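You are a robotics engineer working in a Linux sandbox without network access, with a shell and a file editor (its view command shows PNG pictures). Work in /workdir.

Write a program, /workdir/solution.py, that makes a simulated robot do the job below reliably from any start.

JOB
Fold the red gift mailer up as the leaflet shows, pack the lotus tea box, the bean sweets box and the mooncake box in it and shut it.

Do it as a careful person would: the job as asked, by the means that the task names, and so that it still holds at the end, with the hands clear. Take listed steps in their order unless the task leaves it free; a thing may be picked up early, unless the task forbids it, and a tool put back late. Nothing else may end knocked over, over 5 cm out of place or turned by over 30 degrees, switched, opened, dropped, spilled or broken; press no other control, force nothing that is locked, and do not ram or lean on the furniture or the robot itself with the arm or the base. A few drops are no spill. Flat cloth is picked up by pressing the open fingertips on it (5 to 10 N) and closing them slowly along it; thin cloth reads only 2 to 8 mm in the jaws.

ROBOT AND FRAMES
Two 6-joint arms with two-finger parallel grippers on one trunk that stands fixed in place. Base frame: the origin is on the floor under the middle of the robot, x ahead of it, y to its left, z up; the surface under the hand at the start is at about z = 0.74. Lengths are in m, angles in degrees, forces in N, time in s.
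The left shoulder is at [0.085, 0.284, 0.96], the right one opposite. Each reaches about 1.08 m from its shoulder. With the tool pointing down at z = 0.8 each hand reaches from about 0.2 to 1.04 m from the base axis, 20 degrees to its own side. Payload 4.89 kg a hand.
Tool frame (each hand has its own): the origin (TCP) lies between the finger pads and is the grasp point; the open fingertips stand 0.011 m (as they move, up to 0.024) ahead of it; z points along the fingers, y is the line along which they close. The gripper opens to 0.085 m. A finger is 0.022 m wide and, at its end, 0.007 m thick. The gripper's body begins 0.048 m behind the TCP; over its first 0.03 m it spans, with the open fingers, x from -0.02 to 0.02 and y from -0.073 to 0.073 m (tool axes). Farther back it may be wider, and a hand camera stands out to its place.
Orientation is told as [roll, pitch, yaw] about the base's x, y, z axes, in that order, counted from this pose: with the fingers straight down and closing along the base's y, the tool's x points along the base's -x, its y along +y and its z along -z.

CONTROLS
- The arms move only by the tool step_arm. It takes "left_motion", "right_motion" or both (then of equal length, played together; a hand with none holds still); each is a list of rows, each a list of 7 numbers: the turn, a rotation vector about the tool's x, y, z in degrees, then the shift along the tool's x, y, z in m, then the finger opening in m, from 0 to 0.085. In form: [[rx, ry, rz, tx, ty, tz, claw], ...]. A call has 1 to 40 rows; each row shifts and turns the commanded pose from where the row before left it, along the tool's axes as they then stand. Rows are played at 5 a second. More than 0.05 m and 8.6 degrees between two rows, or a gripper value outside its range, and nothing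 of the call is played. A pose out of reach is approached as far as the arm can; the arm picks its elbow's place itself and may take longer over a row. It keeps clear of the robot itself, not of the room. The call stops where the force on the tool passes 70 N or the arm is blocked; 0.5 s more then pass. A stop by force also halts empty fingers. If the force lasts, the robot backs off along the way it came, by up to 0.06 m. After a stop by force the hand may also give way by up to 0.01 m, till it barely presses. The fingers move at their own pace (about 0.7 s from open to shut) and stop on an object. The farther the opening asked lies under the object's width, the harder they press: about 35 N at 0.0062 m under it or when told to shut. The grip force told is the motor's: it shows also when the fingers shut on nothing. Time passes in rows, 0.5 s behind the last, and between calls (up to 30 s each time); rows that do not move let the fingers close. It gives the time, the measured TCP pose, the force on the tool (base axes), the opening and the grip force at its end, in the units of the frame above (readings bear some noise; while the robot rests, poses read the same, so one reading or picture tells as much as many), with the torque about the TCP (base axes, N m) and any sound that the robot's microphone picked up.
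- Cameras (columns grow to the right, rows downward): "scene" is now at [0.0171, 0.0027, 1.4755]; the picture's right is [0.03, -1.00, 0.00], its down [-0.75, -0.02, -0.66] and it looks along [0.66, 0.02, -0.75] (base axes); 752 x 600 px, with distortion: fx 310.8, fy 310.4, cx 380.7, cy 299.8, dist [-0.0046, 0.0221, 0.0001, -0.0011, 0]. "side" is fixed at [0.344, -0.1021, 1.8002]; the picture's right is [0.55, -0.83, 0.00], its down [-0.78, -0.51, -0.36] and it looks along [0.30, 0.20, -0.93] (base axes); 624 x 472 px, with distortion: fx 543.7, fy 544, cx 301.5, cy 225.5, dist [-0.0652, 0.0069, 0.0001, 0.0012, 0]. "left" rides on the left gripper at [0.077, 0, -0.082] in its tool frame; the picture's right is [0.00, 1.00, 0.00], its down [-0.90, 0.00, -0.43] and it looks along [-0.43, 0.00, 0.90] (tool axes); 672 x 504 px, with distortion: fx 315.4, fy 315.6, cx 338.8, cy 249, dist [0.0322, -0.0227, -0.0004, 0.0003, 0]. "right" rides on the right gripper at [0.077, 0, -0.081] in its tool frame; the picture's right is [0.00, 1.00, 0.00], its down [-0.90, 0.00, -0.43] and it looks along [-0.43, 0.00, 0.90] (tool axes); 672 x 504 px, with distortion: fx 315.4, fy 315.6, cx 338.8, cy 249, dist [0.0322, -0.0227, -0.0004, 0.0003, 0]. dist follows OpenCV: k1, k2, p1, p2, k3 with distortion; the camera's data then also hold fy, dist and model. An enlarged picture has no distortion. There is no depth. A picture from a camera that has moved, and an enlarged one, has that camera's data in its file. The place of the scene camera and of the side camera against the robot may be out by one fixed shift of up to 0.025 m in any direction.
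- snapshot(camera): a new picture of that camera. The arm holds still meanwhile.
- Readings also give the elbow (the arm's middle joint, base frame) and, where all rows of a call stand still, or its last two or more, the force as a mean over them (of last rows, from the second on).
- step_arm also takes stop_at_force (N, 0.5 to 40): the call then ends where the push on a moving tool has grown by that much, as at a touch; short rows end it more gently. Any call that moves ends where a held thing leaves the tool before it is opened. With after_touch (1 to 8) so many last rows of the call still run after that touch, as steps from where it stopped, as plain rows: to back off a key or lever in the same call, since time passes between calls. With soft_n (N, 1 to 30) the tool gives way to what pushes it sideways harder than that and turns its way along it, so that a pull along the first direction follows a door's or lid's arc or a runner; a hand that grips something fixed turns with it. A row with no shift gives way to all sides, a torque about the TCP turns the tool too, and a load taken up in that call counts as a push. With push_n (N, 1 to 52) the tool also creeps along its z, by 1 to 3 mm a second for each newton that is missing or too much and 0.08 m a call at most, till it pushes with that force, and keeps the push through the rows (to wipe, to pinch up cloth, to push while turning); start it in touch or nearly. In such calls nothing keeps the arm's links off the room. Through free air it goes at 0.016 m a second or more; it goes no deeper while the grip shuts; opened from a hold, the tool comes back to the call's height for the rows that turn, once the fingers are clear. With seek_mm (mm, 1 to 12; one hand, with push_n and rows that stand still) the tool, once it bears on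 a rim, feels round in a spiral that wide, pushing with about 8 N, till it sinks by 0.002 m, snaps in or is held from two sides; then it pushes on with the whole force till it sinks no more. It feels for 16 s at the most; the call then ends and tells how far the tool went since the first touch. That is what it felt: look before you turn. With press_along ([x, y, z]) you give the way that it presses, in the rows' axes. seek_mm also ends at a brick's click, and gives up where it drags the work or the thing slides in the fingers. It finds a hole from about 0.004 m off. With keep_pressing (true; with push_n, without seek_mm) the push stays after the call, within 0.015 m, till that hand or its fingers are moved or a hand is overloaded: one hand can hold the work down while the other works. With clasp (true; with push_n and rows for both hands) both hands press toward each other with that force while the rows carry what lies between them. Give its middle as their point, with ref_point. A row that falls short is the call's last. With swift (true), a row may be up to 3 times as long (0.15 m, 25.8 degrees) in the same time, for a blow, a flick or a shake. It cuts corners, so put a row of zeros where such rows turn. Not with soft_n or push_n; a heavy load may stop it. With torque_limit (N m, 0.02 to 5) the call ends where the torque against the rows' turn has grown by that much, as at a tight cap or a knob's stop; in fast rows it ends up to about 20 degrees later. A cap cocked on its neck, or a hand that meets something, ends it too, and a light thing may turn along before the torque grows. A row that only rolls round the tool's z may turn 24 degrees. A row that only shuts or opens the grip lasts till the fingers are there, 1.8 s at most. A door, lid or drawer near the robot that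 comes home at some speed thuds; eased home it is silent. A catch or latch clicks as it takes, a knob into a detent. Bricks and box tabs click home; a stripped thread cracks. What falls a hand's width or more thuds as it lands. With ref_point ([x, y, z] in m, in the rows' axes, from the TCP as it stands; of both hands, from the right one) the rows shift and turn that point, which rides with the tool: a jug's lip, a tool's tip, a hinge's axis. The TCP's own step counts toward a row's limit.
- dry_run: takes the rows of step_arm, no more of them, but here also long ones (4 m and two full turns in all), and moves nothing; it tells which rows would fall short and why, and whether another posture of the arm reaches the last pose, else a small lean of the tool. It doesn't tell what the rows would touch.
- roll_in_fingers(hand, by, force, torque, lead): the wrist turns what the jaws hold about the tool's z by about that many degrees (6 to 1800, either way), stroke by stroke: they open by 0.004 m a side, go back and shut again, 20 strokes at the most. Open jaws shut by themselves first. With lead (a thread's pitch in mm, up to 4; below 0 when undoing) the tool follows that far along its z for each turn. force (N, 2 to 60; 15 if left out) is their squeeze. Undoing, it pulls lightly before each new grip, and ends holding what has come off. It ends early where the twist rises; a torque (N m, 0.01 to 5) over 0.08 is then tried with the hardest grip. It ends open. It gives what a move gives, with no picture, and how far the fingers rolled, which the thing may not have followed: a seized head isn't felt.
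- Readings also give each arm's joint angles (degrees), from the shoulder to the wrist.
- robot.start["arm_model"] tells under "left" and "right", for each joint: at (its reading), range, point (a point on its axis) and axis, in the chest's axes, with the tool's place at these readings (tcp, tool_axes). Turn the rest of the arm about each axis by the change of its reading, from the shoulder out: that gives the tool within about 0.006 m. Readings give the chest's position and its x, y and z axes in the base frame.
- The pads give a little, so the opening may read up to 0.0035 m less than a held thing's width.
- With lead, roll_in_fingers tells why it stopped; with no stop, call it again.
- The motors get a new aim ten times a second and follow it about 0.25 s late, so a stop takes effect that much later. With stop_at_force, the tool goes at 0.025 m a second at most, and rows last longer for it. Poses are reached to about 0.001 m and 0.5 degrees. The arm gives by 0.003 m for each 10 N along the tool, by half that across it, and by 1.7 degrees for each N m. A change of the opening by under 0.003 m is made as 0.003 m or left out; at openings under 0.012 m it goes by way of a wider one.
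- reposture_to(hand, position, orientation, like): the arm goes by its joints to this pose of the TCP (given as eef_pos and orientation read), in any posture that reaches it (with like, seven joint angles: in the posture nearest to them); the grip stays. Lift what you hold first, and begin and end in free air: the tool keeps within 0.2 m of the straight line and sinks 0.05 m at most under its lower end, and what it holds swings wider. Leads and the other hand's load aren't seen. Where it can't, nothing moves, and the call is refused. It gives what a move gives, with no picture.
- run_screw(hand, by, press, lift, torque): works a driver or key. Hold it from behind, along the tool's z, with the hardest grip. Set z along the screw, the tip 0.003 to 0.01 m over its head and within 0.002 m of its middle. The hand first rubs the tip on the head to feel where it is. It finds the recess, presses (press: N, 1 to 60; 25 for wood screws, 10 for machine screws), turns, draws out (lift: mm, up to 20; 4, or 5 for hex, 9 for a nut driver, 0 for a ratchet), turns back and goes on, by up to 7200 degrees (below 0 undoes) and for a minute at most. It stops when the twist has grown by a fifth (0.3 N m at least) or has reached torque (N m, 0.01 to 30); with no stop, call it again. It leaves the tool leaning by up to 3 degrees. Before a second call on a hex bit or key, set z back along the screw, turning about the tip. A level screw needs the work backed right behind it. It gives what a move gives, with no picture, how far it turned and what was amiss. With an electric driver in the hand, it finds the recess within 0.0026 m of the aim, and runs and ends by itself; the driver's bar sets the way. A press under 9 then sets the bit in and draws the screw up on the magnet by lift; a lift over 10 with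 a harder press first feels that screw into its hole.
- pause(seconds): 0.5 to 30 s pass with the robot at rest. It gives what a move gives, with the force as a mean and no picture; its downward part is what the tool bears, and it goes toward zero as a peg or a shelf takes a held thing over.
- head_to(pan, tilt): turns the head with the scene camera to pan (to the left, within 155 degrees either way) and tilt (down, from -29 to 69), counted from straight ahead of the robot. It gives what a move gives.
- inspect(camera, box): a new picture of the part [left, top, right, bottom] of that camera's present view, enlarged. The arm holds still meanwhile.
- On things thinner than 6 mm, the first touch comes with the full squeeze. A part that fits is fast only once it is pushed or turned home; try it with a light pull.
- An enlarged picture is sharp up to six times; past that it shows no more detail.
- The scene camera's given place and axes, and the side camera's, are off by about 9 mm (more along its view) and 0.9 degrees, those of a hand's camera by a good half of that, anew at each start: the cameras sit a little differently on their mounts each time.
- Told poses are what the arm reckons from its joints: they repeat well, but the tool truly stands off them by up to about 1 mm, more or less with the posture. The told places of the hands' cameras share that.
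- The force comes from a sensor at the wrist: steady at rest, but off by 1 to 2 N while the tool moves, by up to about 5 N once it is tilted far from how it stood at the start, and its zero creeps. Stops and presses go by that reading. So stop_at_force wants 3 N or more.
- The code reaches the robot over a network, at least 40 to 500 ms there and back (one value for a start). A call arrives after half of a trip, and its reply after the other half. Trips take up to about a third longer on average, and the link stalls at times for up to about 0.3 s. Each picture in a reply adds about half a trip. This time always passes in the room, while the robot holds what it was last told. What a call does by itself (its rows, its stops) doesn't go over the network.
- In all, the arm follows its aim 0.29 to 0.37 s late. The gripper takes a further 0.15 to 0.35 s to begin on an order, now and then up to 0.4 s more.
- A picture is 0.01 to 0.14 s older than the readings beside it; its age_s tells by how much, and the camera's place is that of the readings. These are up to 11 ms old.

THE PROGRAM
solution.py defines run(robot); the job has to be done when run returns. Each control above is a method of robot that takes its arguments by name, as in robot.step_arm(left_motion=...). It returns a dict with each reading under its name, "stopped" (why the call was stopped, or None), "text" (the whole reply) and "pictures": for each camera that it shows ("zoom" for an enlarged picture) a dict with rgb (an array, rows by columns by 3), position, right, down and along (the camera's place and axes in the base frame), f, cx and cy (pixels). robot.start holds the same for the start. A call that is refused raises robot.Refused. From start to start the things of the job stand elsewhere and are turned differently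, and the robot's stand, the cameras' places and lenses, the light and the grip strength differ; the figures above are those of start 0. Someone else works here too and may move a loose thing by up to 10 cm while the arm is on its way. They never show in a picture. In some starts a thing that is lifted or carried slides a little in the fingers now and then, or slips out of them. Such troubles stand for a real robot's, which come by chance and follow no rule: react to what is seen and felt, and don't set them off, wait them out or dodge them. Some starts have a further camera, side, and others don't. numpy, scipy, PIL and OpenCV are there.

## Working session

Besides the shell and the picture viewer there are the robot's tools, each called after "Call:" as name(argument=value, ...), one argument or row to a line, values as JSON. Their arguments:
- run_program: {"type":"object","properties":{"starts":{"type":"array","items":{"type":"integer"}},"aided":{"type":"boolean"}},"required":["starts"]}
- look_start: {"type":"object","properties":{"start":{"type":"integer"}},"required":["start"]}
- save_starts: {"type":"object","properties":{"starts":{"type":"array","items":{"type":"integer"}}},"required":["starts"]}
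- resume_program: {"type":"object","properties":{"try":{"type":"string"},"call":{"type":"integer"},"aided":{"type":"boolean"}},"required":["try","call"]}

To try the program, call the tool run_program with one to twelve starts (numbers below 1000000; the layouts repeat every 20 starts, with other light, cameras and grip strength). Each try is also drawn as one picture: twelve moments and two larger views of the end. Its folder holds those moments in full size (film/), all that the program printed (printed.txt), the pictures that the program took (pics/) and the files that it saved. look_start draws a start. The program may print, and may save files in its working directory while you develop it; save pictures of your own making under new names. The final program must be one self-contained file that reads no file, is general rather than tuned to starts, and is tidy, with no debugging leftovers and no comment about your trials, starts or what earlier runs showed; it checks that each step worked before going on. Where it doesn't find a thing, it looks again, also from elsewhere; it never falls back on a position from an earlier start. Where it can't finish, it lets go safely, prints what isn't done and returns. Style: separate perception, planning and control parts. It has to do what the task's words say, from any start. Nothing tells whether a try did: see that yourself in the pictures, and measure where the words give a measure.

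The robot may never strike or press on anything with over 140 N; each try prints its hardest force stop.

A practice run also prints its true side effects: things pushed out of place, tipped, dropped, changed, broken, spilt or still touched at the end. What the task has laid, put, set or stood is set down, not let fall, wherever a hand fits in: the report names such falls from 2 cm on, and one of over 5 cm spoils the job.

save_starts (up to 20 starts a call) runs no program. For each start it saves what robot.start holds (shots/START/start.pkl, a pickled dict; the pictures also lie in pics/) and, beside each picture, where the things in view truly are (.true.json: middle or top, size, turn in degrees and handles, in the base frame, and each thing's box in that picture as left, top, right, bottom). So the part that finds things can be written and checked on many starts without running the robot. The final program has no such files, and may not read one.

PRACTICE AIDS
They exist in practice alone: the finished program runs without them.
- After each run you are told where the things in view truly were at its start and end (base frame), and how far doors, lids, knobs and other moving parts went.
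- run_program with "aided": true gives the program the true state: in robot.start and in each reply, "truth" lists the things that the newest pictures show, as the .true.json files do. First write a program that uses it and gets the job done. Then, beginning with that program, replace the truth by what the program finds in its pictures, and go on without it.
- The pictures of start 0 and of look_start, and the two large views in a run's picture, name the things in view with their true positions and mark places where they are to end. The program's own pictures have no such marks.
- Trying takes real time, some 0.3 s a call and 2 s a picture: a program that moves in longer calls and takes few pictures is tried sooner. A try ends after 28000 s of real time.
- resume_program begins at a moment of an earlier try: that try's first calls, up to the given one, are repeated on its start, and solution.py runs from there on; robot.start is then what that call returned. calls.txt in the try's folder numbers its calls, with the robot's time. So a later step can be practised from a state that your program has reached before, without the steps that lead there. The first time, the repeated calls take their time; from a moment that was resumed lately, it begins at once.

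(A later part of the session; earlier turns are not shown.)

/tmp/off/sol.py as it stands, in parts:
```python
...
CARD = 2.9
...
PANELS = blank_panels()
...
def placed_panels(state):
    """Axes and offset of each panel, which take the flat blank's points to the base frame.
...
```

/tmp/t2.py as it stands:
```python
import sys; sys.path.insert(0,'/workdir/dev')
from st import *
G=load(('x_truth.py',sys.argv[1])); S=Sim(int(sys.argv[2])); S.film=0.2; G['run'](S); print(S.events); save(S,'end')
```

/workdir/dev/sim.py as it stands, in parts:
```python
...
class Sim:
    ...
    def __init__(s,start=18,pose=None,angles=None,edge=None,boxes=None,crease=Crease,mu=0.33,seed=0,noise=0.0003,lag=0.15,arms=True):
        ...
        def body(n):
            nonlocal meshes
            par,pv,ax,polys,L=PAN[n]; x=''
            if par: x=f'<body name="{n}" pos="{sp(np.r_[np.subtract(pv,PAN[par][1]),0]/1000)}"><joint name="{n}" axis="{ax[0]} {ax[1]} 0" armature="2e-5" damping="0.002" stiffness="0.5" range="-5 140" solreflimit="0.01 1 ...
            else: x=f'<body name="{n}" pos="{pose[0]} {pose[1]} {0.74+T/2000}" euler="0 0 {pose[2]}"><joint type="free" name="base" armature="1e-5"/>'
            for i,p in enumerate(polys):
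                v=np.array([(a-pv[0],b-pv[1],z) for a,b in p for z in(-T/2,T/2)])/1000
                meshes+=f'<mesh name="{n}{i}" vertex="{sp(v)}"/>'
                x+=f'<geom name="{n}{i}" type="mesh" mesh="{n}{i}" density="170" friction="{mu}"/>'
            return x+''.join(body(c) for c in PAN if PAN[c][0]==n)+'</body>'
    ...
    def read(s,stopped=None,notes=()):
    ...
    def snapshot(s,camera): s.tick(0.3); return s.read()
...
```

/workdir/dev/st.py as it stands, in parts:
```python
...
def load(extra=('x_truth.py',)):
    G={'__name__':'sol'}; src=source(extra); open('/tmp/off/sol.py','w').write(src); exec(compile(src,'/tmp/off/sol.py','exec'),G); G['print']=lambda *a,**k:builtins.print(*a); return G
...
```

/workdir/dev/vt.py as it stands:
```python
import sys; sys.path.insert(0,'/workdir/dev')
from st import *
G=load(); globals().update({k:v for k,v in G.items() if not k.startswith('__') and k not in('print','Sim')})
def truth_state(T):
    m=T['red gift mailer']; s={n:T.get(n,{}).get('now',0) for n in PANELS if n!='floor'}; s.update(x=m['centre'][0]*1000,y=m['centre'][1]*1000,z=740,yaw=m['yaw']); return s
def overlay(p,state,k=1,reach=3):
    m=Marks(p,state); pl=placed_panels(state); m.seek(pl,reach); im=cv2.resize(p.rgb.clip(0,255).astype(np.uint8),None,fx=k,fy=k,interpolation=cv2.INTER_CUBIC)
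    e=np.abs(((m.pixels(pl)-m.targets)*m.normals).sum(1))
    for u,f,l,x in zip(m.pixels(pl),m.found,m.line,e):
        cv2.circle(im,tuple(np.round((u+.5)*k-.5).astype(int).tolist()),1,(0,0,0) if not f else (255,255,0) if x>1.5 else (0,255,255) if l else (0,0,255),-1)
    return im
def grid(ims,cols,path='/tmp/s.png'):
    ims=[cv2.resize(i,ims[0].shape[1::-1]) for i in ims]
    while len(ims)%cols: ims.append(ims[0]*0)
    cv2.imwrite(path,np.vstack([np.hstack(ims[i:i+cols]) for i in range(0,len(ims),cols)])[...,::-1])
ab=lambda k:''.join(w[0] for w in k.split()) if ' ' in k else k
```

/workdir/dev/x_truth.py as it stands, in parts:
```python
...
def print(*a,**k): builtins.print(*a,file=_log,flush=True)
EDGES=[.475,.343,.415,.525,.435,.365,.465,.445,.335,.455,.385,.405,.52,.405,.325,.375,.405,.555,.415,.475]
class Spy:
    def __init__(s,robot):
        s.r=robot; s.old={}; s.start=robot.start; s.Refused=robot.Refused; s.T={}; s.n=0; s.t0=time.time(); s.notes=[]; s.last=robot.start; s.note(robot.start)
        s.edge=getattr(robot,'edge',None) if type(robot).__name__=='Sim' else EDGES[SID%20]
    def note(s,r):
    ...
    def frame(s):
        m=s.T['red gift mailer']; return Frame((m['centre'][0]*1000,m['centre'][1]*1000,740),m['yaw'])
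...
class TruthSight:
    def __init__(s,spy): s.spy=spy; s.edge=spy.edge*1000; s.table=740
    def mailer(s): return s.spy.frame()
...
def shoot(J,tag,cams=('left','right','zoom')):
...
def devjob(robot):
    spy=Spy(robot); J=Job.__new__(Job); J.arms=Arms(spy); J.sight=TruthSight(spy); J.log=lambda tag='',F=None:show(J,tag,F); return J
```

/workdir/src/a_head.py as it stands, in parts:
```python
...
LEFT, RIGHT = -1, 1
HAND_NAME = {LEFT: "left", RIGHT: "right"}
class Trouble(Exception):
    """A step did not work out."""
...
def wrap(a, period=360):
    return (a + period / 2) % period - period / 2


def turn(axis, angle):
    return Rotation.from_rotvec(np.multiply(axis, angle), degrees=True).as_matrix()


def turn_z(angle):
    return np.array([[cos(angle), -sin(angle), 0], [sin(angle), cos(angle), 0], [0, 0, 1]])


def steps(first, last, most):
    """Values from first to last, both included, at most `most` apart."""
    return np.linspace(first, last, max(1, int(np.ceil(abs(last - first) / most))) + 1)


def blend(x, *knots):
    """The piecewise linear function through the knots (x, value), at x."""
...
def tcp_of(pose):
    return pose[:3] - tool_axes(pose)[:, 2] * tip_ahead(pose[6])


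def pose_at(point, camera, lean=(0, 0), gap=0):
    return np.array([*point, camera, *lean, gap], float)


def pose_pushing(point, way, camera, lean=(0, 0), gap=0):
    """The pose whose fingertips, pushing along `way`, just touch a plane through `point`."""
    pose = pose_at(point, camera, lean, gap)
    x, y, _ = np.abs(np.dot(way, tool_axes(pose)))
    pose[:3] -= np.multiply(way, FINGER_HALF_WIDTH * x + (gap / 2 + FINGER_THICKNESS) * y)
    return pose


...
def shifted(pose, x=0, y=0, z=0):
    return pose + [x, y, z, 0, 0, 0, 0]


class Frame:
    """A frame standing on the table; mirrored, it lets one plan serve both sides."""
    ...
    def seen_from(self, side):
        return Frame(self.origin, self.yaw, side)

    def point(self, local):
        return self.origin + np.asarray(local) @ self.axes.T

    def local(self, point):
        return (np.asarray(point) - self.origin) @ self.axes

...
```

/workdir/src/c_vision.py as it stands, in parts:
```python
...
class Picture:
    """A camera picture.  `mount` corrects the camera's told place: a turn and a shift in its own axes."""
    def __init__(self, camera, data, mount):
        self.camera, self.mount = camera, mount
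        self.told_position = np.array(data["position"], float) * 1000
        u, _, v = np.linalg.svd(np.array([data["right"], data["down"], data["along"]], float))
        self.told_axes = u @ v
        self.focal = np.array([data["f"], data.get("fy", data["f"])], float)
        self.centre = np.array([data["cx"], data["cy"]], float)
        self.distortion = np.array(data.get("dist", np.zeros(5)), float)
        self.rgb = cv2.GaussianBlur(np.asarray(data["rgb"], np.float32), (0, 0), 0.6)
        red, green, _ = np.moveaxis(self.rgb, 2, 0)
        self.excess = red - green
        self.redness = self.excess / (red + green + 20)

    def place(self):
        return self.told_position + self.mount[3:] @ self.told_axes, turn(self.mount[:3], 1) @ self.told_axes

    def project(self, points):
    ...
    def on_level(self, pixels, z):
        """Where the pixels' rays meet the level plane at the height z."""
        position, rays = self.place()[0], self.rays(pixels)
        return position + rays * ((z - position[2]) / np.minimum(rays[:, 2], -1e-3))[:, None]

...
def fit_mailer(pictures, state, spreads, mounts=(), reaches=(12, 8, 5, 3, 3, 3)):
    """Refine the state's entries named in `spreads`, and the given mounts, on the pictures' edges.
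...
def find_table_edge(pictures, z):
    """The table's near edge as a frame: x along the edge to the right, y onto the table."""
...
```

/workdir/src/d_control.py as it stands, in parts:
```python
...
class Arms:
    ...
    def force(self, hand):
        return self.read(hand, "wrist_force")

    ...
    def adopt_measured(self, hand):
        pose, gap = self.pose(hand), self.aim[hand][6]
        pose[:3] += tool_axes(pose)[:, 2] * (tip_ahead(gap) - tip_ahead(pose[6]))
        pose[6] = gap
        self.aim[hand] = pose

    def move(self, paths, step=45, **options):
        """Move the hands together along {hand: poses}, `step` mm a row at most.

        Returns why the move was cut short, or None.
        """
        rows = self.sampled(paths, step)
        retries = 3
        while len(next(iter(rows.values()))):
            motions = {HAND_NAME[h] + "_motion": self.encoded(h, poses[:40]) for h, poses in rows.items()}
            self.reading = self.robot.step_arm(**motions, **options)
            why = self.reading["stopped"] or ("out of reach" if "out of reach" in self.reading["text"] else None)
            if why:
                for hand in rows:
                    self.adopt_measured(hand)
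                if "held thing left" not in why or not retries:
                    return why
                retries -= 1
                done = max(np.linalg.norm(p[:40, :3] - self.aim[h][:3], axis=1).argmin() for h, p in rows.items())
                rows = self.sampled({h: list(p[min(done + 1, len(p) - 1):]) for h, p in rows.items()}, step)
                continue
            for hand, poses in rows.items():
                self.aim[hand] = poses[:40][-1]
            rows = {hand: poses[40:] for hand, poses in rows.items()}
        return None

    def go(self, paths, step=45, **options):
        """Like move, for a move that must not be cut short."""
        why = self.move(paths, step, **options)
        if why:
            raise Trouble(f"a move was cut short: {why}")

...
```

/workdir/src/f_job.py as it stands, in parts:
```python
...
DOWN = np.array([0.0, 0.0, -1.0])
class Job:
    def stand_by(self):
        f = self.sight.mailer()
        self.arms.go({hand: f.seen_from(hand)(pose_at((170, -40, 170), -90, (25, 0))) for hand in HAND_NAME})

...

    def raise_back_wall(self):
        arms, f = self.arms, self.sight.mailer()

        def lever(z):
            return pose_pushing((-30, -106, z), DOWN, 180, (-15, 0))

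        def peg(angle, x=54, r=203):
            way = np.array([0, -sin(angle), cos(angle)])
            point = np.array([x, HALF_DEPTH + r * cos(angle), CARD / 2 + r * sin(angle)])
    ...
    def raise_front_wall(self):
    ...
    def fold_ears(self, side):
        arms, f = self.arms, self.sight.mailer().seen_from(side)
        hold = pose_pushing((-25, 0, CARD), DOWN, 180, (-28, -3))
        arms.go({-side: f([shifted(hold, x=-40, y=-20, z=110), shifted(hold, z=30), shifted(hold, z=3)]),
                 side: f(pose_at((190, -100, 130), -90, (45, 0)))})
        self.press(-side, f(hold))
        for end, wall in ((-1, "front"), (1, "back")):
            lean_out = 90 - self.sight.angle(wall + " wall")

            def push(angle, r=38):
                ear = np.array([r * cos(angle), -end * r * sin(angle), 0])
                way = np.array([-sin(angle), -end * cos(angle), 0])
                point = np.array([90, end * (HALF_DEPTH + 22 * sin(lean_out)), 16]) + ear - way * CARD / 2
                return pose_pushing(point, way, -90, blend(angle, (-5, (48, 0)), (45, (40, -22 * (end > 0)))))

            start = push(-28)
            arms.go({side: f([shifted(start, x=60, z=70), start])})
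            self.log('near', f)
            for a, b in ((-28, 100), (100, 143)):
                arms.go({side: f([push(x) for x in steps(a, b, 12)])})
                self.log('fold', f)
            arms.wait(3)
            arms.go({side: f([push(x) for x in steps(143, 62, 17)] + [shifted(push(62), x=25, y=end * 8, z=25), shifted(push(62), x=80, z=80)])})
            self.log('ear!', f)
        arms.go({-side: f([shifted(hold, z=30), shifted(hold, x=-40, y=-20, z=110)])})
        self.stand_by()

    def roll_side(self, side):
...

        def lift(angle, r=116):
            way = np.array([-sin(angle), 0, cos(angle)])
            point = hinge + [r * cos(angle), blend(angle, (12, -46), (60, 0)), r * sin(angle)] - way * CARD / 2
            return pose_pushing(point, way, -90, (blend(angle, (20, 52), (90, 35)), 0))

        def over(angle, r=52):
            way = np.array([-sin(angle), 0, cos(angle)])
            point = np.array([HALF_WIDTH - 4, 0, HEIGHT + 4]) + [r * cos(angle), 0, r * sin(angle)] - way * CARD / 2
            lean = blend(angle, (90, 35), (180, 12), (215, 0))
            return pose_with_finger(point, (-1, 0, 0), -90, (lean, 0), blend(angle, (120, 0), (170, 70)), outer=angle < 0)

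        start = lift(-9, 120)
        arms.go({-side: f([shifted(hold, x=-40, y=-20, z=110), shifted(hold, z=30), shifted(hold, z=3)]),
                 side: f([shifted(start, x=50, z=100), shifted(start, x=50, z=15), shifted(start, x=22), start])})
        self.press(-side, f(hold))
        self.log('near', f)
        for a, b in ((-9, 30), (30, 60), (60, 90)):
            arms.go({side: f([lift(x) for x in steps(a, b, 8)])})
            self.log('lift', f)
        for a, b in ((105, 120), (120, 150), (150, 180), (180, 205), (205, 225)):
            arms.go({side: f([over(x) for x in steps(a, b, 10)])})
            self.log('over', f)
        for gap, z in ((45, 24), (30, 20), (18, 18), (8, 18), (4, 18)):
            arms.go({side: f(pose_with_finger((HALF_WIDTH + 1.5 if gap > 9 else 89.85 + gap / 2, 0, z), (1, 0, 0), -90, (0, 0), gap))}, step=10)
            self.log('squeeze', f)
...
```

```bash
cd /workdir; python3 - <<'E'
s=open('src/a_head.py').read()
s=s.replace('''    return Rotation.from_rotvec(np.multiply(axis, angle), degrees=True).as_matrix()
''','''    return cv2.Rodrigues(np.radians(np.multiply(axis, float(angle))))[0]
''')
open('src/a_head.py','w').write(s)
s=open('src/c_vision.py').read()
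s=s.replace('''        self.redness = self.excess / (red + green + 20)
''','''        self.redness = self.excess / (red + green + 20)
        evidence = np.where(self.redness > 0.2, 1, -0.7 * (green > 60)).astype(np.float32)   # a dark hand hides things
        self.evidence = cv2.resize(evidence, None, fx=0.5, fy=0.5, interpolation=cv2.INTER_AREA)
''')
s+='''

def overlap(pictures, state):
    """How well the mailer's silhouette covers what is red and spares what is not."""
    placed = placed_panels(state)
    outlines = [panel.outline @ placed[name][0].T + placed[name][1] for name, panel in PANELS.items()]
    ends = np.cumsum([len(outline) for outline in outlines])[:-1]
    total = 0.0
    for picture in pictures:
        mask = np.zeros(picture.evidence.shape, np.uint8)
        for polygon in np.split(((picture.project(np.vstack(outlines)) - 0.5) * 4).astype(np.int32), ends):
            cv2.fillConvexPoly(mask, polygon, 1, cv2.LINE_8, 3)
        total += cv2.mean(picture.evidence, mask)[0] * cv2.countNonZero(mask)
    return total


def climb(pictures, state, strides, halvings=2):
    """The state nearby with the best overlap, and that overlap."""
    best = overlap(pictures, state)
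    for scale in 0.5 ** np.arange(halvings + 1):
        improved = True
        while improved:
            improved = False
            for key, stride in strides.items():
                for change in (stride * scale, -stride * scale):
                    trial = {**state, key: state[key] + change}
                    score = overlap(pictures, trial)
                    if score > best:
                        best, state, improved = score, trial, True
                        break
    return best, state


def search_mailer(pictures, state):
    """The mailer's place, sought at every turn round the largest patch of red."""
    patches = []
    for picture in pictures:
        red = cv2.morphologyEx((picture.redness > 0.2).astype(np.uint8), cv2.MORPH_OPEN, np.ones((5, 5), np.uint8))
        _, _, stats, middles = cv2.connectedComponentsWithStats(red)
        patches += [(area, picture.on_level([middle], state["z"])[0])
                    for area, middle in zip(stats[1:, cv2.CC_STAT_AREA], middles[1:])]
    if not patches:
        raise Trouble("the mailer is not in sight")
    middle = max(patches, key=lambda patch: patch[0])[1]
    trials = []
    for yaw in range(-180, 180, 20):
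        x, y, _ = middle - turn_z(yaw) @ (0, 45, 0)
        trials.append(climb(pictures, {**state, "x": x, "y": y, "yaw": yaw}, {"x": 24, "y": 24, "yaw": 8}, 1))
    return climb(pictures, max(trials, key=lambda trial: trial[0])[1], {"x": 6, "y": 6, "yaw": 2}, 1)[1]


class Sight:
    """Takes pictures and keeps what they tell about the table, the mailer and the boxes."""

    def __init__(self, robot):
        self.robot = robot
        self.mounts = {camera: np.zeros(6) for camera in ("left", "right", "scene")}
        self.state = {"x": 0.0, "y": 0.0, "z": 740.0, "yaw": 0.0, **{name: 0.0 for name in PANELS if name != "floor"}}
        self.table = None

    def picture(self, camera):
        return Picture(camera, self.robot.snapshot(camera=camera)["pictures"][camera], self.mounts[camera])

    def hand_pictures(self):
        return [self.picture(camera) for camera in HAND_NAME.values()]

    def mailer(self):
        return Frame([self.state[key] for key in "xyz"], self.state["yaw"])

    def angle(self, panel):
        return self.state[panel]

    def glance(self):
        """Find the blank and the table's edge roughly, with the head's camera."""
        scene = [self.picture("scene")]
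        self.state = search_mailer(scene, self.state)
        self.table = find_table_edge(scene, self.state["z"])

    def calibrate(self, pictures):
        """Fit the hand cameras' mounts together with the flat blank's place, then find the table's edge."""
        self.state = climb(pictures, self.state, {"x": 12, "y": 12, "yaw": 3})[1]
        support = fit_mailer(pictures, self.state, {"x": 20, "y": 20, "yaw": 5, "z": 1},
                             [self.mounts[camera] for camera in HAND_NAME.values()], (14, 12, 8, 5, 3, 3, 3))
        behind = [p for p in pictures if self.table.local(p.place()[0])[1] > 30]
        self.table = find_table_edge(behind, self.state["z"])
        return sum(support.values())
'''
open('src/c_vision.py','w').write(s)

s=open('src/d_control.py').read()
s=s.replace('''    def move(self, paths''','''    def trim(self):
        """With both hands in free air, take up the small offset between their aims and their places."""
        for hand in HAND_NAME:
            tcp = self.read(hand, "eef_pos") * 1000
            self.aim[hand][:3] += 0.7 * (tcp - tcp_of(self.aim[hand]))
            if np.abs(self.pose(hand)[3:6] - self.aim[hand][3:6]).max() > 0.7:
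                self.adopt_measured(hand)

    def press(self, contacts, force):
        """Press the fingertips, now just above the poses {hand: pose}, on what lies there."""
        free = {hand: self.force(hand)[2] for hand in contacts}
        depth = {hand: force / 2.6 for hand in contacts}
        for _ in range(3):
            self.go({hand: shifted(pose, z=-depth[hand]) for hand, pose in contacts.items()}, step=5)
            missing = {hand: force - (self.force(hand)[2] - free[hand]) for hand in contacts}
            if all(abs(value) < 0.2 * force + 0.5 for value in missing.values()):
                return
            depth = {hand: depth[hand] + np.clip(missing[hand] / 2.8, -4, 4) for hand in contacts}
        if max(missing.values()) > 0.5 * force:
            raise Trouble("a hand does not bear on the mailer")

    def move(self, paths''')
open('src/d_control.py','w').write(s)

s=open('src/f_job.py').read()
a=s.index("    def stand_by"); b=s.index("    def raise_back_wall")
s=s[:a]+'''    def survey(self):
        sight = self.sight
        sight.glance()
        pictures = []
        x, y, _ = sight.table.local(sight.mailer().point((0, 40, 0)))
        f = Frame(sight.table.point((x, 0, 0)), sight.table.yaw)
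        for pose in (pose_at((170, max(y - 30, 160), 200), -90, (25, 0), 85),
                     pose_at((150, np.clip(y, 110, 150), 170), 0, (8, 0), 85)):
            self.arms.go({hand: f.seen_from(hand)(pose) for hand in HAND_NAME})
            pictures += sight.hand_pictures()
        self.arms.trim()
        return sight.calibrate(pictures)

    def stand_by(self):
        f = self.sight.mailer()
        self.arms.go({hand: f.seen_from(hand)(pose_at((170, -60, 170), -90, (25, 0), 85)) for hand in HAND_NAME})
        self.arms.trim()

    def press(self, hand, pose, force=18):
        self.arms.press({hand: pose}, force)

    def slide(self, hand, goal):
        """Drag the mailer by its floor till its middle lies at `goal`."""
        arms = self.arms
        f = self.sight.mailer().seen_from(-hand)
        finger = f(pose_pushing((0, 0, CARD), DOWN, 180, (-15, -6)))
        arms.go({hand: [shifted(finger, z=110), shifted(finger, z=30), shifted(finger, z=3)]})
        self.press(hand, finger, 11)
        for _ in range(4):
            way = (goal - self.sight.mailer().origin)[:2]
            if np.hypot(*way) < 3:
                break
            arms.go({hand: shifted(arms.aim[hand], *way * 1.1)}, step=12)
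            self.log('slid')
        arms.go({hand: shifted(arms.aim[hand], z=110)})
        self.stand_by()

    def overhang(self, hand, local, by, x):
        """Slide the mailer till its point `local` stands out `by` over the table's edge."""
        f, table = self.sight.mailer(), self.sight.table
        y = table.local(f.origin)[1] - table.local(f.point(local))[1] - by
        self.slide(hand, table.point((x, y, 0)))

'''+s[b:]
s=s.replace("((-28, 100), (100, 143))","((-28, 100), (100, 146))").replace("steps(143, 62, 17)","steps(146, 62, 17)")
s=s.replace("start = lift(-9, 120)","start = lift(-10, 123)").replace("((-9, 30),","((-10, 30),").replace("def lift(angle, r=116):\n","def lift(angle):\n            r = blend(angle, (-10, 123), (10, 116))\n").replace("lift(-10, 123)","lift(-10)")
s=s.replace("def pose_unused","")
open('src/f_job.py','w').write(s)
s=open('dev/x_truth.py').read()
s=s.replace("def __init__(s,spy): s.spy=spy; s.edge=spy.edge*1000; s.table=740","def __init__(s,spy): s.spy=spy; s.table=Frame((spy.edge*1000,0,740),-90)")
s=s.replace("s.edge=getattr(robot,'edge',None) if type(robot).__name__=='Sim' else EDGES[SID%20]","s.edge=robot.edge if type(robot).__name__=='Sim' else {18:.380}.get(SID%20,EDGES[SID%20])")
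s+='''
def dev_survey(J):
    spy=J.arms.robot
    if type(spy.r).__name__=='Sim': return
    T=J.sight; J.sight=V=Sight(spy); keep=[]; hp=V.hand_pictures
    sup=J.survey(); F=spy.frame()
    print('survey',sup,'err',(V.mailer().origin-F.origin).round(1),round(wrap(V.state['yaw']-F.yaw),1),'edge',V.table.origin[0].round(1),round(V.table.yaw,2),[m.round(1).tolist() for m in V.mounts.values()])
    pickle.dump(V.mounts,open('mounts.pkl','wb')); J.sight=T; T.table=V.table; spy.edge=V.table.origin[0]/1000
'''
open('dev/x_truth.py','w').write(s)
E
cat > dev/x1.py <<'E'
def run(robot):
    J=devjob(robot); old=J.stand_by
    def sb(): old(); shoot(J,'sb',('left','right')); J.log('standby!')
    J.stand_by=sb
    try:
        dev_survey(J)
        J.stand_by()
        J.overhang(LEFT,(-30,-119.5,0),42,0)
        J.raise_back_wall(); J.raise_front_wall(); J.fold_ears(RIGHT); J.fold_ears(LEFT)
        J.overhang(LEFT,(212,-51,0),24,-80)
        shoot(J,'pre',('right',))
        J.roll_side(RIGHT)
    except Trouble as e: J.log('TROUBLE '+str(e))
E
cat > /tmp/v2.py <<'E'
import sys; sys.path.insert(0,'/workdir/dev')
from vt import *
for k in list(range(20)):
    d=pickle.load(open(f'/workdir/shots/{k}/start.pkl','rb')); T={}
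    for f in glob.glob(f'/workdir/shots/{k}/pics/*.true.json'):
        for t in json.load(open(f))['things']: T[t['name']]=t
    s0=truth_state(T); p=Picture('scene',d['pictures']['scene'],np.zeros(6)); t=time.time(); s=search_mailer([p],{**s0,'x':0,'y':0,'yaw':0})
    print(k,f"{time.time()-t:.1f}s",*[round(wrap(s[q]-s0[q])) for q in('x','y','yaw')],end=' | ')
E
python3 /tmp/v2.py; sed -i "s/S=Sim(int(sys.argv\[2\]));/S=Sim(int(sys.argv[2]),edge=float(sys.argv[3]) if len(sys.argv)>3 else None);/" /tmp/t2.py; sed -i 's/range="-5 140"/range="-5 175"/' dev/sim.py; python3 /tmp/t2.py x1.py 18 .38| grep -E "TOUCH|GAP|TROU|standby" | cut -c1-250
```

```text
0 0.2s -3 4 0 | 1 0.2s 18 35 1 | 2 0.2s -21 11 0 | 3 0.2s -7 -1 -1 | 4 0.2s 9 -7 -1 | 5 0.2s 33 15 1 | 6 0.2s 44 -16 0 | 7 0.2s 16 -18 0 | 8 0.2s 5 -5 -1 | 9 0.2s 29 25 -1 | 10 0.2s 15 -13 1 | 11 0.2s -22 -9 1 | 12 0.2s 51 4 0 | 13 0.2s 29 6 0 | 14 0.2s -8 16 0 | 15 0.2s 5 -9 0 | 16 0.2s 20 12 0 | 17 0.2s 23 -5 0 | 18 0.2s 27 18 1 | 19 0.2s -2 -8 -1 | #1 standby! t2 L -170,-60,169.9 F-0,-0,-0 w85 | R 170,-60,170.0 F0,-0,0 w85 @239,-25,-83 
#7 standby! t16 L -170,-60,170.1 F-0,-0,0 w85 | R 170,-59,170.1 F0,0,0 w85 @78,1,-84 
#22 standby! t51 L -169,-60,170.4 F0,-0,0 w85 | R 170,-60,169.9 F-0,0,-0 w85 @62,-1,-86 bw74 lid3 tf0
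#29 fold t66 L -25,-4,40.7 F2,-9,10 w35 | R 28,12,6.4 F0,3,16 @65,-1,-88 fw137 rfe-3 lfe-3 TOUCH rlink/fw:3.9
#33 standby! t78 L -170,-60,169.9 F0,0,0 w85 | R 170,-60,169.8 F0,-0,0 w85 @66,-1,-88 fw79 bw74 lid3 rfe0 lfe0 TOUCH rlink/fw:5.5 TOUCH rlink/fw:4.0
#38 fold t89 L -25,-0,8.3 F-1,0,18 | R 93,-22,16.5 F4,-1,0 @66,-0,-87 fw90 rfe100 TOUCH lcpl/fw:0.2 NEAR lcpl/fw:0
#43 fold t101 L -25,-1,8.2 F-1,-1,14 | R 91,24,16.6 F4,1,0 @64,0,-88 bw85 rbe98 TOUCH lcpl/lid:1.5 NEAR rdrv/rlw:5 rcpl/rlw:2 lcpl/lid:0 ldrv/lid:1
#48 standby! t113 L -170,-60,170.6 F-0,0,0 w85 | R 170,-60,170.0 F-0,0,0 w85 @65,0,-88 fw79 bw74 lid3 rfe82 rbe82
#53 fold t125 L 93,-22,16.0 F3,-1,1 | R -25,0,8.3 F-1,0,18 @65,0,-88 fw89 lfe100 TOUCH rcpl/fw:0.1 NEAR rcpl/fw:0
#58 fold t137 L 91,24,15.4 F3,0,1 | R -25,-0,8.3 F-0,-0,18 @65,0,-88 bw85 lbe99 TOUCH rcpl/lid:0.8 NEAR ldrv/llw:5 lcpl/llw:6 rdrv/lid:1 rcpl/lid:0
#61 ear! t144 L 199,35,95.3 F0,-0,0 | R -25,-0,8.3 F-0,-0,18 @66,-0,-88 fw79 bw74 lid3 rfe82 rbe82 lfe83 lbe81 TOUCH llink/lfe:0.6
#63 standby! t149 L -170,-60,169.6 F-0,0,0 w85 | R 170,-60,169.8 F0,-0,0 w85 @66,-0,-88 fw79 bw74 lid3 rfe82 rbe82 lfe83 lbe81
#70 standby! t164 L -170,-60,169.7 F-0,0,-0 w85 | R 170,-61,169.9 F-0,-0,0 w85 @20,82,-89 fw79 bw74 lid3 rfe82 rbe82 lfe83 lbe81
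#89 standby! t195 L -170,-60,169.7 F-0,-0,0 w85 | R 170,-60,170.2 F0,-0,0 w85 @20,82,-90 fw79 bw74 lid3 rfe82 rbe82 row49 rwt31 riw65 lfe83 lbe81 NEAR ldrv/lid:5 lcpl/lid:4
```

```bash
cd /workdir; ls; ls src dev runs; wc -l src/*.py dev/*.py
```

```text
dev
pics
runs
shots
solution.py
src
start0
dev:
build.py
cam.py
e1.py
e2.py
e3.py
e4.py
e5.py
e6.py
e7.py
geo0.py
lib0.py
logs.sh
off.py
sids.py
sim.py
st.py
vt.py
x1.py
x_truth.py

runs:
002_start10
003_start18
004_start18
005_start18
007_start18
007_start38
007_start58
008_start0
008_start18
008_start38
008_start58
008_start78
008_start98
009_start0
009_start18
009_start38
009_start58
009_start78
009_start98
010_start12
010_start3
010_start32
010_start52
011_start12
011_start23
011_start3
011_start32
012_start18
012_start38
013_start18

src:
a_head.py
b_model.py
c_vision.py
d_control.py
f_job.py
  120 src/a_head.py
   68 src/b_model.py
  300 src/c_vision.py
  123 src/d_control.py
  170 src/f_job.py
    4 dev/build.py
   18 dev/cam.py
   16 dev/e1.py
   23 dev/e2.py
   17 dev/e3.py
   48 dev/e4.py
   31 dev/e5.py
   51 dev/e6.py
   47 dev/e7.py
   17 dev/geo0.py
   91 dev/lib0.py
    9 dev/off.py
    1 dev/sids.py
  290 dev/sim.py
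   22 dev/st.py
   16 dev/vt.py
   13 dev/x1.py
   66 dev/x_truth.py
 1561 total
```

```bash
cd /workdir; cat src/a_head.py src/b_model.py src/d_control.py
```

```text
"""Fold the red gift mailer, pack three boxes in it and shut it.

Lengths are in mm and angles in degrees.  The mailer's own frame has its origin
on the table under the middle of its floor, y toward the lid and z up.
"""
import cv2
import numpy as np
from scipy.spatial.transform import Rotation

LEFT, RIGHT = -1, 1
HAND_NAME = {LEFT: "left", RIGHT: "right"}


class Trouble(Exception):
    """A step did not work out."""


def sin(a):
    return np.sin(np.radians(a))


def cos(a):
    return np.cos(np.radians(a))


def wrap(a, period=360):
    return (a + period / 2) % period - period / 2


def turn(axis, angle):
    return cv2.Rodrigues(np.radians(np.multiply(axis, float(angle))))[0]


def turn_z(angle):
    return np.array([[cos(angle), -sin(angle), 0], [sin(angle), cos(angle), 0], [0, 0, 1]])


def steps(first, last, most):
    """Values from first to last, both included, at most `most` apart."""
    return np.linspace(first, last, max(1, int(np.ceil(abs(last - first) / most))) + 1)


def blend(x, *knots):
    """The piecewise linear function through the knots (x, value), at x."""
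    xs = [k[0] for k in knots]
    values = np.array([k[1] for k in knots], float)
    if values.ndim == 1:
        return np.interp(x, xs, values)
    return np.array([np.interp(x, xs, column) for column in values.T])


# ---------------------------------------------------------------- hand poses
#
# A pose is [x, y, z, camera, lean x, lean y, gap]: the point midway between the
# fingertips, the azimuth of the hand's camera side, the angles by which the hand's
# body leans toward x and toward y, and the opening.

TOOL_DOWN = np.diag([-1.0, 1.0, -1.0])
FINGER_HALF_WIDTH, FINGER_THICKNESS = 11.0, 7.0


def tool_axes(pose):
    return turn((-pose[5], pose[4], 0), 1) @ turn_z(pose[3] + 180) @ TOOL_DOWN


def tip_ahead(gap):
    """How far the fingertips stand ahead of the TCP."""
    return np.sqrt(57.5 ** 2 - (gap / 2 - 5.7) ** 2) - 33


def tcp_of(pose):
    return pose[:3] - tool_axes(pose)[:, 2] * tip_ahead(pose[6])


def pose_at(point, camera, lean=(0, 0), gap=0):
    return np.array([*point, camera, *lean, gap], float)


def pose_pushing(point, way, camera, lean=(0, 0), gap=0):
    """The pose whose fingertips, pushing along `way`, just touch a plane through `point`."""
    pose = pose_at(point, camera, lean, gap)
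    x, y, _ = np.abs(np.dot(way, tool_axes(pose)))
    pose[:3] -= np.multiply(way, FINGER_HALF_WIDTH * x + (gap / 2 + FINGER_THICKNESS) * y)
    return pose


def pose_with_finger(point, which, camera, lean=(0, 0), gap=0, outer=False):
    """The pose that puts the pad's end (or the back) of the finger on the side `which` at `point`."""
    pose = pose_at(point, camera, lean, gap)
    across = tool_axes(pose)[:, 1]
    pose[:3] -= across * np.sign(across @ which) * (gap / 2 + outer * FINGER_THICKNESS)
    return pose


def shifted(pose, x=0, y=0, z=0):
    return pose + [x, y, z, 0, 0, 0, 0]


class Frame:
    """A frame standing on the table; mirrored, it lets one plan serve both sides."""

    def __init__(self, origin, yaw, side=RIGHT):
        self.origin, self.yaw, self.side = np.array(origin, float), yaw, side
        self.axes = turn_z(yaw) * [side, 1, 1]

    def seen_from(self, side):
        return Frame(self.origin, self.yaw, side)

    def point(self, local):
        return self.origin + np.asarray(local) @ self.axes.T

    def local(self, point):
        return (np.asarray(point) - self.origin) @ self.axes

    def __call__(self, pose):
        """A pose, or a list of them, in the base frame."""
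        if isinstance(pose, list):
            return [self(p) for p in pose]
        camera = self.yaw + (pose[3] if self.side == RIGHT else 180 - pose[3])
        return pose_at(self.point(pose[:3]), camera, self.axes[:2, :2] @ pose[4:6], pose[6])


# --------------------------------------------------------- the mailer's model

CARD = 2.9
HALF_DEPTH, HALF_WIDTH, HEIGHT = 56.6, 93.3, 62.9
SIDE_NAME = HAND_NAME


class Panel:
    """A convex piece of the flat blank, hinged to its parent about `axis` through `pivot`."""

    def __init__(self, parent, pivot, axis, outline):
        self.parent, self.pivot, self.axis = parent, np.array([*pivot, 0.0]), np.array([*axis, 0.0])
        self.outline = np.array([(x, y, 0) for x, y in outline], float)
        runs = np.roll(self.outline, -1, 0) - self.outline
        normals = np.cross(runs, (0, 0, 1)) / np.linalg.norm(runs, axis=1)[:, None]
        self.normals = normals * np.sign(normals[0] @ (self.outline[0] - self.outline.mean(0)))
        self.reaches = (self.normals * self.outline).sum(1)
        marks = [(corner + run * u, normal) for corner, run, normal in zip(self.outline, runs, self.normals)
                 for n in [int(np.linalg.norm(run) / 4)] for u in (np.arange(n) + 1) / (n + 1)]
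        marks = [(p, normal) for p, normal in marks if abs(p[0]) > 14 or p[1] > -110]    # not at the thumb notch
        self.rim, self.rim_normals = map(np.array, zip(*marks))


def blank_panels():
    def both(half):
        return half + [(-x, y) for x, y in reversed(half)]

    panels = {
        "floor": Panel(None, (0, 0), (1, 0), both([(93.3, -56.6), (93.3, 56.6)])),
        "front wall": Panel("floor", (0, -56.6), (-1, 0), both([(91.4, -56.6), (91.4, -119.5)])),
        "back wall": Panel("floor", (0, 56.6), (1, 0), both([(91.4, 56.6), (91.4, 119.7)])),
        "lid": Panel("back wall", (0, 119.7), (1, 0), both([(83.3, 119.7), (83.3, 229.4)])),
        "tuck flap": Panel("lid", (0, 229.4), (1, 0), both(
            [(78, 229.4), (78, 264), (76.3, 272.7), (71.6, 279.9), (64.4, 284.6), (56, 286.3)])),
    }
    ear = [(90, 59.9), (139, 59.9), (143, 63), (143, 101.5), (117, 116), (90, 118)]
    wing = [(82, 123), (92, 124.5), (103, 130), (114, 139), (125, 152), (136.5, 169), (136.5, 204), (82, 223)]
    for side, name in SIDE_NAME.items():
        for part, parent, outline in (
                ("front ear", "front wall", [(x, -y) for x, y in ear]),
                ("back ear", "back wall", ear),
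                ("lid wing", "lid", wing),
                ("outer wall", "floor", [(93.3, -58), (156.2, -58), (156.2, 58), (93.3, 58)]),
                ("wall top", f"{name} outer wall", [(156.2, -54.3), (163.1, -54), (163.1, 54), (156.2, 54.3)]),
                ("inner wall", f"{name} wall top", [(163.1, -54), (224.6, -51), (224.6, 51), (163.1, 54)])):
            outline = [(side * x, y) for x, y in outline]
            panels[f"{name} {part}"] = Panel(parent, outline[0], (0, -side), outline)
    return panels


PANELS = blank_panels()
SLOTS = np.array([(sx * 87.2, sy * y, 0) for sx in (-1, 1) for sy in (-1, 1) for y in steps(22, 38, 4)])


def placed_panels(state):
    """Axes and offset of each panel, which take the flat blank's points to the base frame.

    The state holds x, y, z (of the table) and yaw, and the angle of each panel's crease.
    """
    placed = {"floor": (turn_z(state["yaw"]), np.array([state["x"], state["y"], state["z"] + CARD / 2]))}
    for name, panel in PANELS.items():
        if panel.parent:
            axes, offset = placed[panel.parent]
            fold = turn(panel.axis, state[name])
            placed[name] = axes @ fold, offset + axes @ (panel.pivot - fold @ panel.pivot)
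    return placed


# ------------------------------------------------------------------- control

CAMERA_AZIMUTH_FROM = {LEFT: -30, RIGHT: -330}   # each wrist turns through 360 degrees from here


class Arms:
    """Plays paths of poses on the two arms and keeps their latest readings."""

    def __init__(self, robot):
        self.robot = robot
        self.reading = robot.start
        self.aim = {hand: self.pose(hand) for hand in HAND_NAME}

    def read(self, hand, what):
        return np.array(self.reading[f"{HAND_NAME[hand]}_{what}"], float)

    def force(self, hand):
        return self.read(hand, "wrist_force")

    def pose(self, hand):
        axes = Rotation.from_euler("xyz", self.read(hand, "orientation"), degrees=True).as_matrix() @ TOOL_DOWN
        body = -axes[:, 2]
        lean = body[:2] / max(np.hypot(*body[:2]), 1e-9) * np.degrees(np.arccos(min(body[2], 1)))
        camera = turn((-lean[1], lean[0], 0), -1) @ axes[:, 0]
        gap = float(np.clip(self.read(hand, "width") * 1000, 0, 85))
        tip = self.read(hand, "eef_pos") * 1000 + axes[:, 2] * tip_ahead(gap)
        return self.unwound(hand, pose_at(tip, np.degrees(np.arctan2(camera[1], camera[0])), lean, gap))

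    @staticmethod
    def unwound(hand, pose):
        pose = np.array(pose, float)
        pose[3] = (pose[3] - CAMERA_AZIMUTH_FROM[hand]) % 360 + CAMERA_AZIMUTH_FROM[hand]
        return pose

    def adopt_measured(self, hand):
        pose, gap = self.pose(hand), self.aim[hand][6]
        pose[:3] += tool_axes(pose)[:, 2] * (tip_ahead(gap) - tip_ahead(pose[6]))
        pose[6] = gap
        self.aim[hand] = pose

    def trim(self):
        """With both hands in free air, take up the small offset between their aims and their places."""
        for hand in HAND_NAME:
            tcp = self.read(hand, "eef_pos") * 1000
            self.aim[hand][:3] += 0.7 * (tcp - tcp_of(self.aim[hand]))
            if np.abs(self.pose(hand)[3:6] - self.aim[hand][3:6]).max() > 0.7:
                self.adopt_measured(hand)

    def press(self, contacts, force):
        """Press the fingertips, now just above the poses {hand: pose}, on what lies there."""
        free = {hand: self.force(hand)[2] for hand in contacts}
        depth = {hand: force / 2.6 for hand in contacts}
        for _ in range(3):
            self.go({hand: shifted(pose, z=-depth[hand]) for hand, pose in contacts.items()}, step=5)
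            missing = {hand: force - (self.force(hand)[2] - free[hand]) for hand in contacts}
            if all(abs(value) < 0.2 * force + 0.5 for value in missing.values()):
                return
            depth = {hand: depth[hand] + np.clip(missing[hand] / 2.8, -4, 4) for hand in contacts}
        if max(missing.values()) > 0.5 * force:
            raise Trouble("a hand does not bear on the mailer")

    def move(self, paths, step=45, **options):
        """Move the hands together along {hand: poses}, `step` mm a row at most.

        Returns why the move was cut short, or None.
        """
        rows = self.sampled(paths, step)
        retries = 3
        while len(next(iter(rows.values()))):
            motions = {HAND_NAME[h] + "_motion": self.encoded(h, poses[:40]) for h, poses in rows.items()}
            self.reading = self.robot.step_arm(**motions, **options)
            why = self.reading["stopped"] or ("out of reach" if "out of reach" in self.reading["text"] else None)
            if why:
                for hand in rows:
                    self.adopt_measured(hand)
                if "held thing left" not in why or not retries:
                    return why
                retries -= 1
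                done = max(np.linalg.norm(p[:40, :3] - self.aim[h][:3], axis=1).argmin() for h, p in rows.items())
                rows = self.sampled({h: list(p[min(done + 1, len(p) - 1):]) for h, p in rows.items()}, step)
                continue
            for hand, poses in rows.items():
                self.aim[hand] = poses[:40][-1]
            rows = {hand: poses[40:] for hand, poses in rows.items()}
        return None

    def go(self, paths, step=45, **options):
        """Like move, for a move that must not be cut short."""
        why = self.move(paths, step, **options)
        if why:
            raise Trouble(f"a move was cut short: {why}")

    def sampled(self, paths, step):
        paths = {h: [self.unwound(h, p) for p in (path if isinstance(path, list) else [path])]
                 for h, path in paths.items()}
        count = max(map(len, paths.values()))
        paths = {h: [self.aim[h]] + path + path[-1:] * (count - len(path)) for h, path in paths.items()}
        rows = {hand: [] for hand in paths}
        for i in range(count):
            n = 1
            for path in paths.values():
                change = path[i + 1] - path[i]
                swing = np.hypot(change[3], np.hypot(*change[4:6])) + 0.3 * min(abs(change[3]), np.hypot(*change[4:6]))
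                shift = max(np.linalg.norm(change[:3]), np.linalg.norm(tcp_of(path[i + 1]) - tcp_of(path[i])))
                n = max(n, int(np.ceil(shift / step)), int(np.ceil(swing / 7.5)), int(np.ceil(abs(change[6]) / 22)))
            for hand, path in paths.items():
                rows[hand] += list(np.linspace(path[i], path[i + 1], n + 1)[1:])
        return {hand: np.array(poses) for hand, poses in rows.items()}

    def encoded(self, hand, poses):
        rows, before = [], self.aim[hand]
        for pose in poses:
            axes = tool_axes(before)
            swing = Rotation.from_matrix(axes.T @ tool_axes(pose)).as_rotvec(degrees=True)
            shift = (tcp_of(pose) - tcp_of(before)) @ axes / 1000
            rows.append([float(v) for v in (*swing, *shift, np.clip(pose[6] / 1000, 0, 0.085))])
            before = pose
        return rows

    def wait(self, seconds):
        self.reading = self.robot.pause(seconds=seconds)
```

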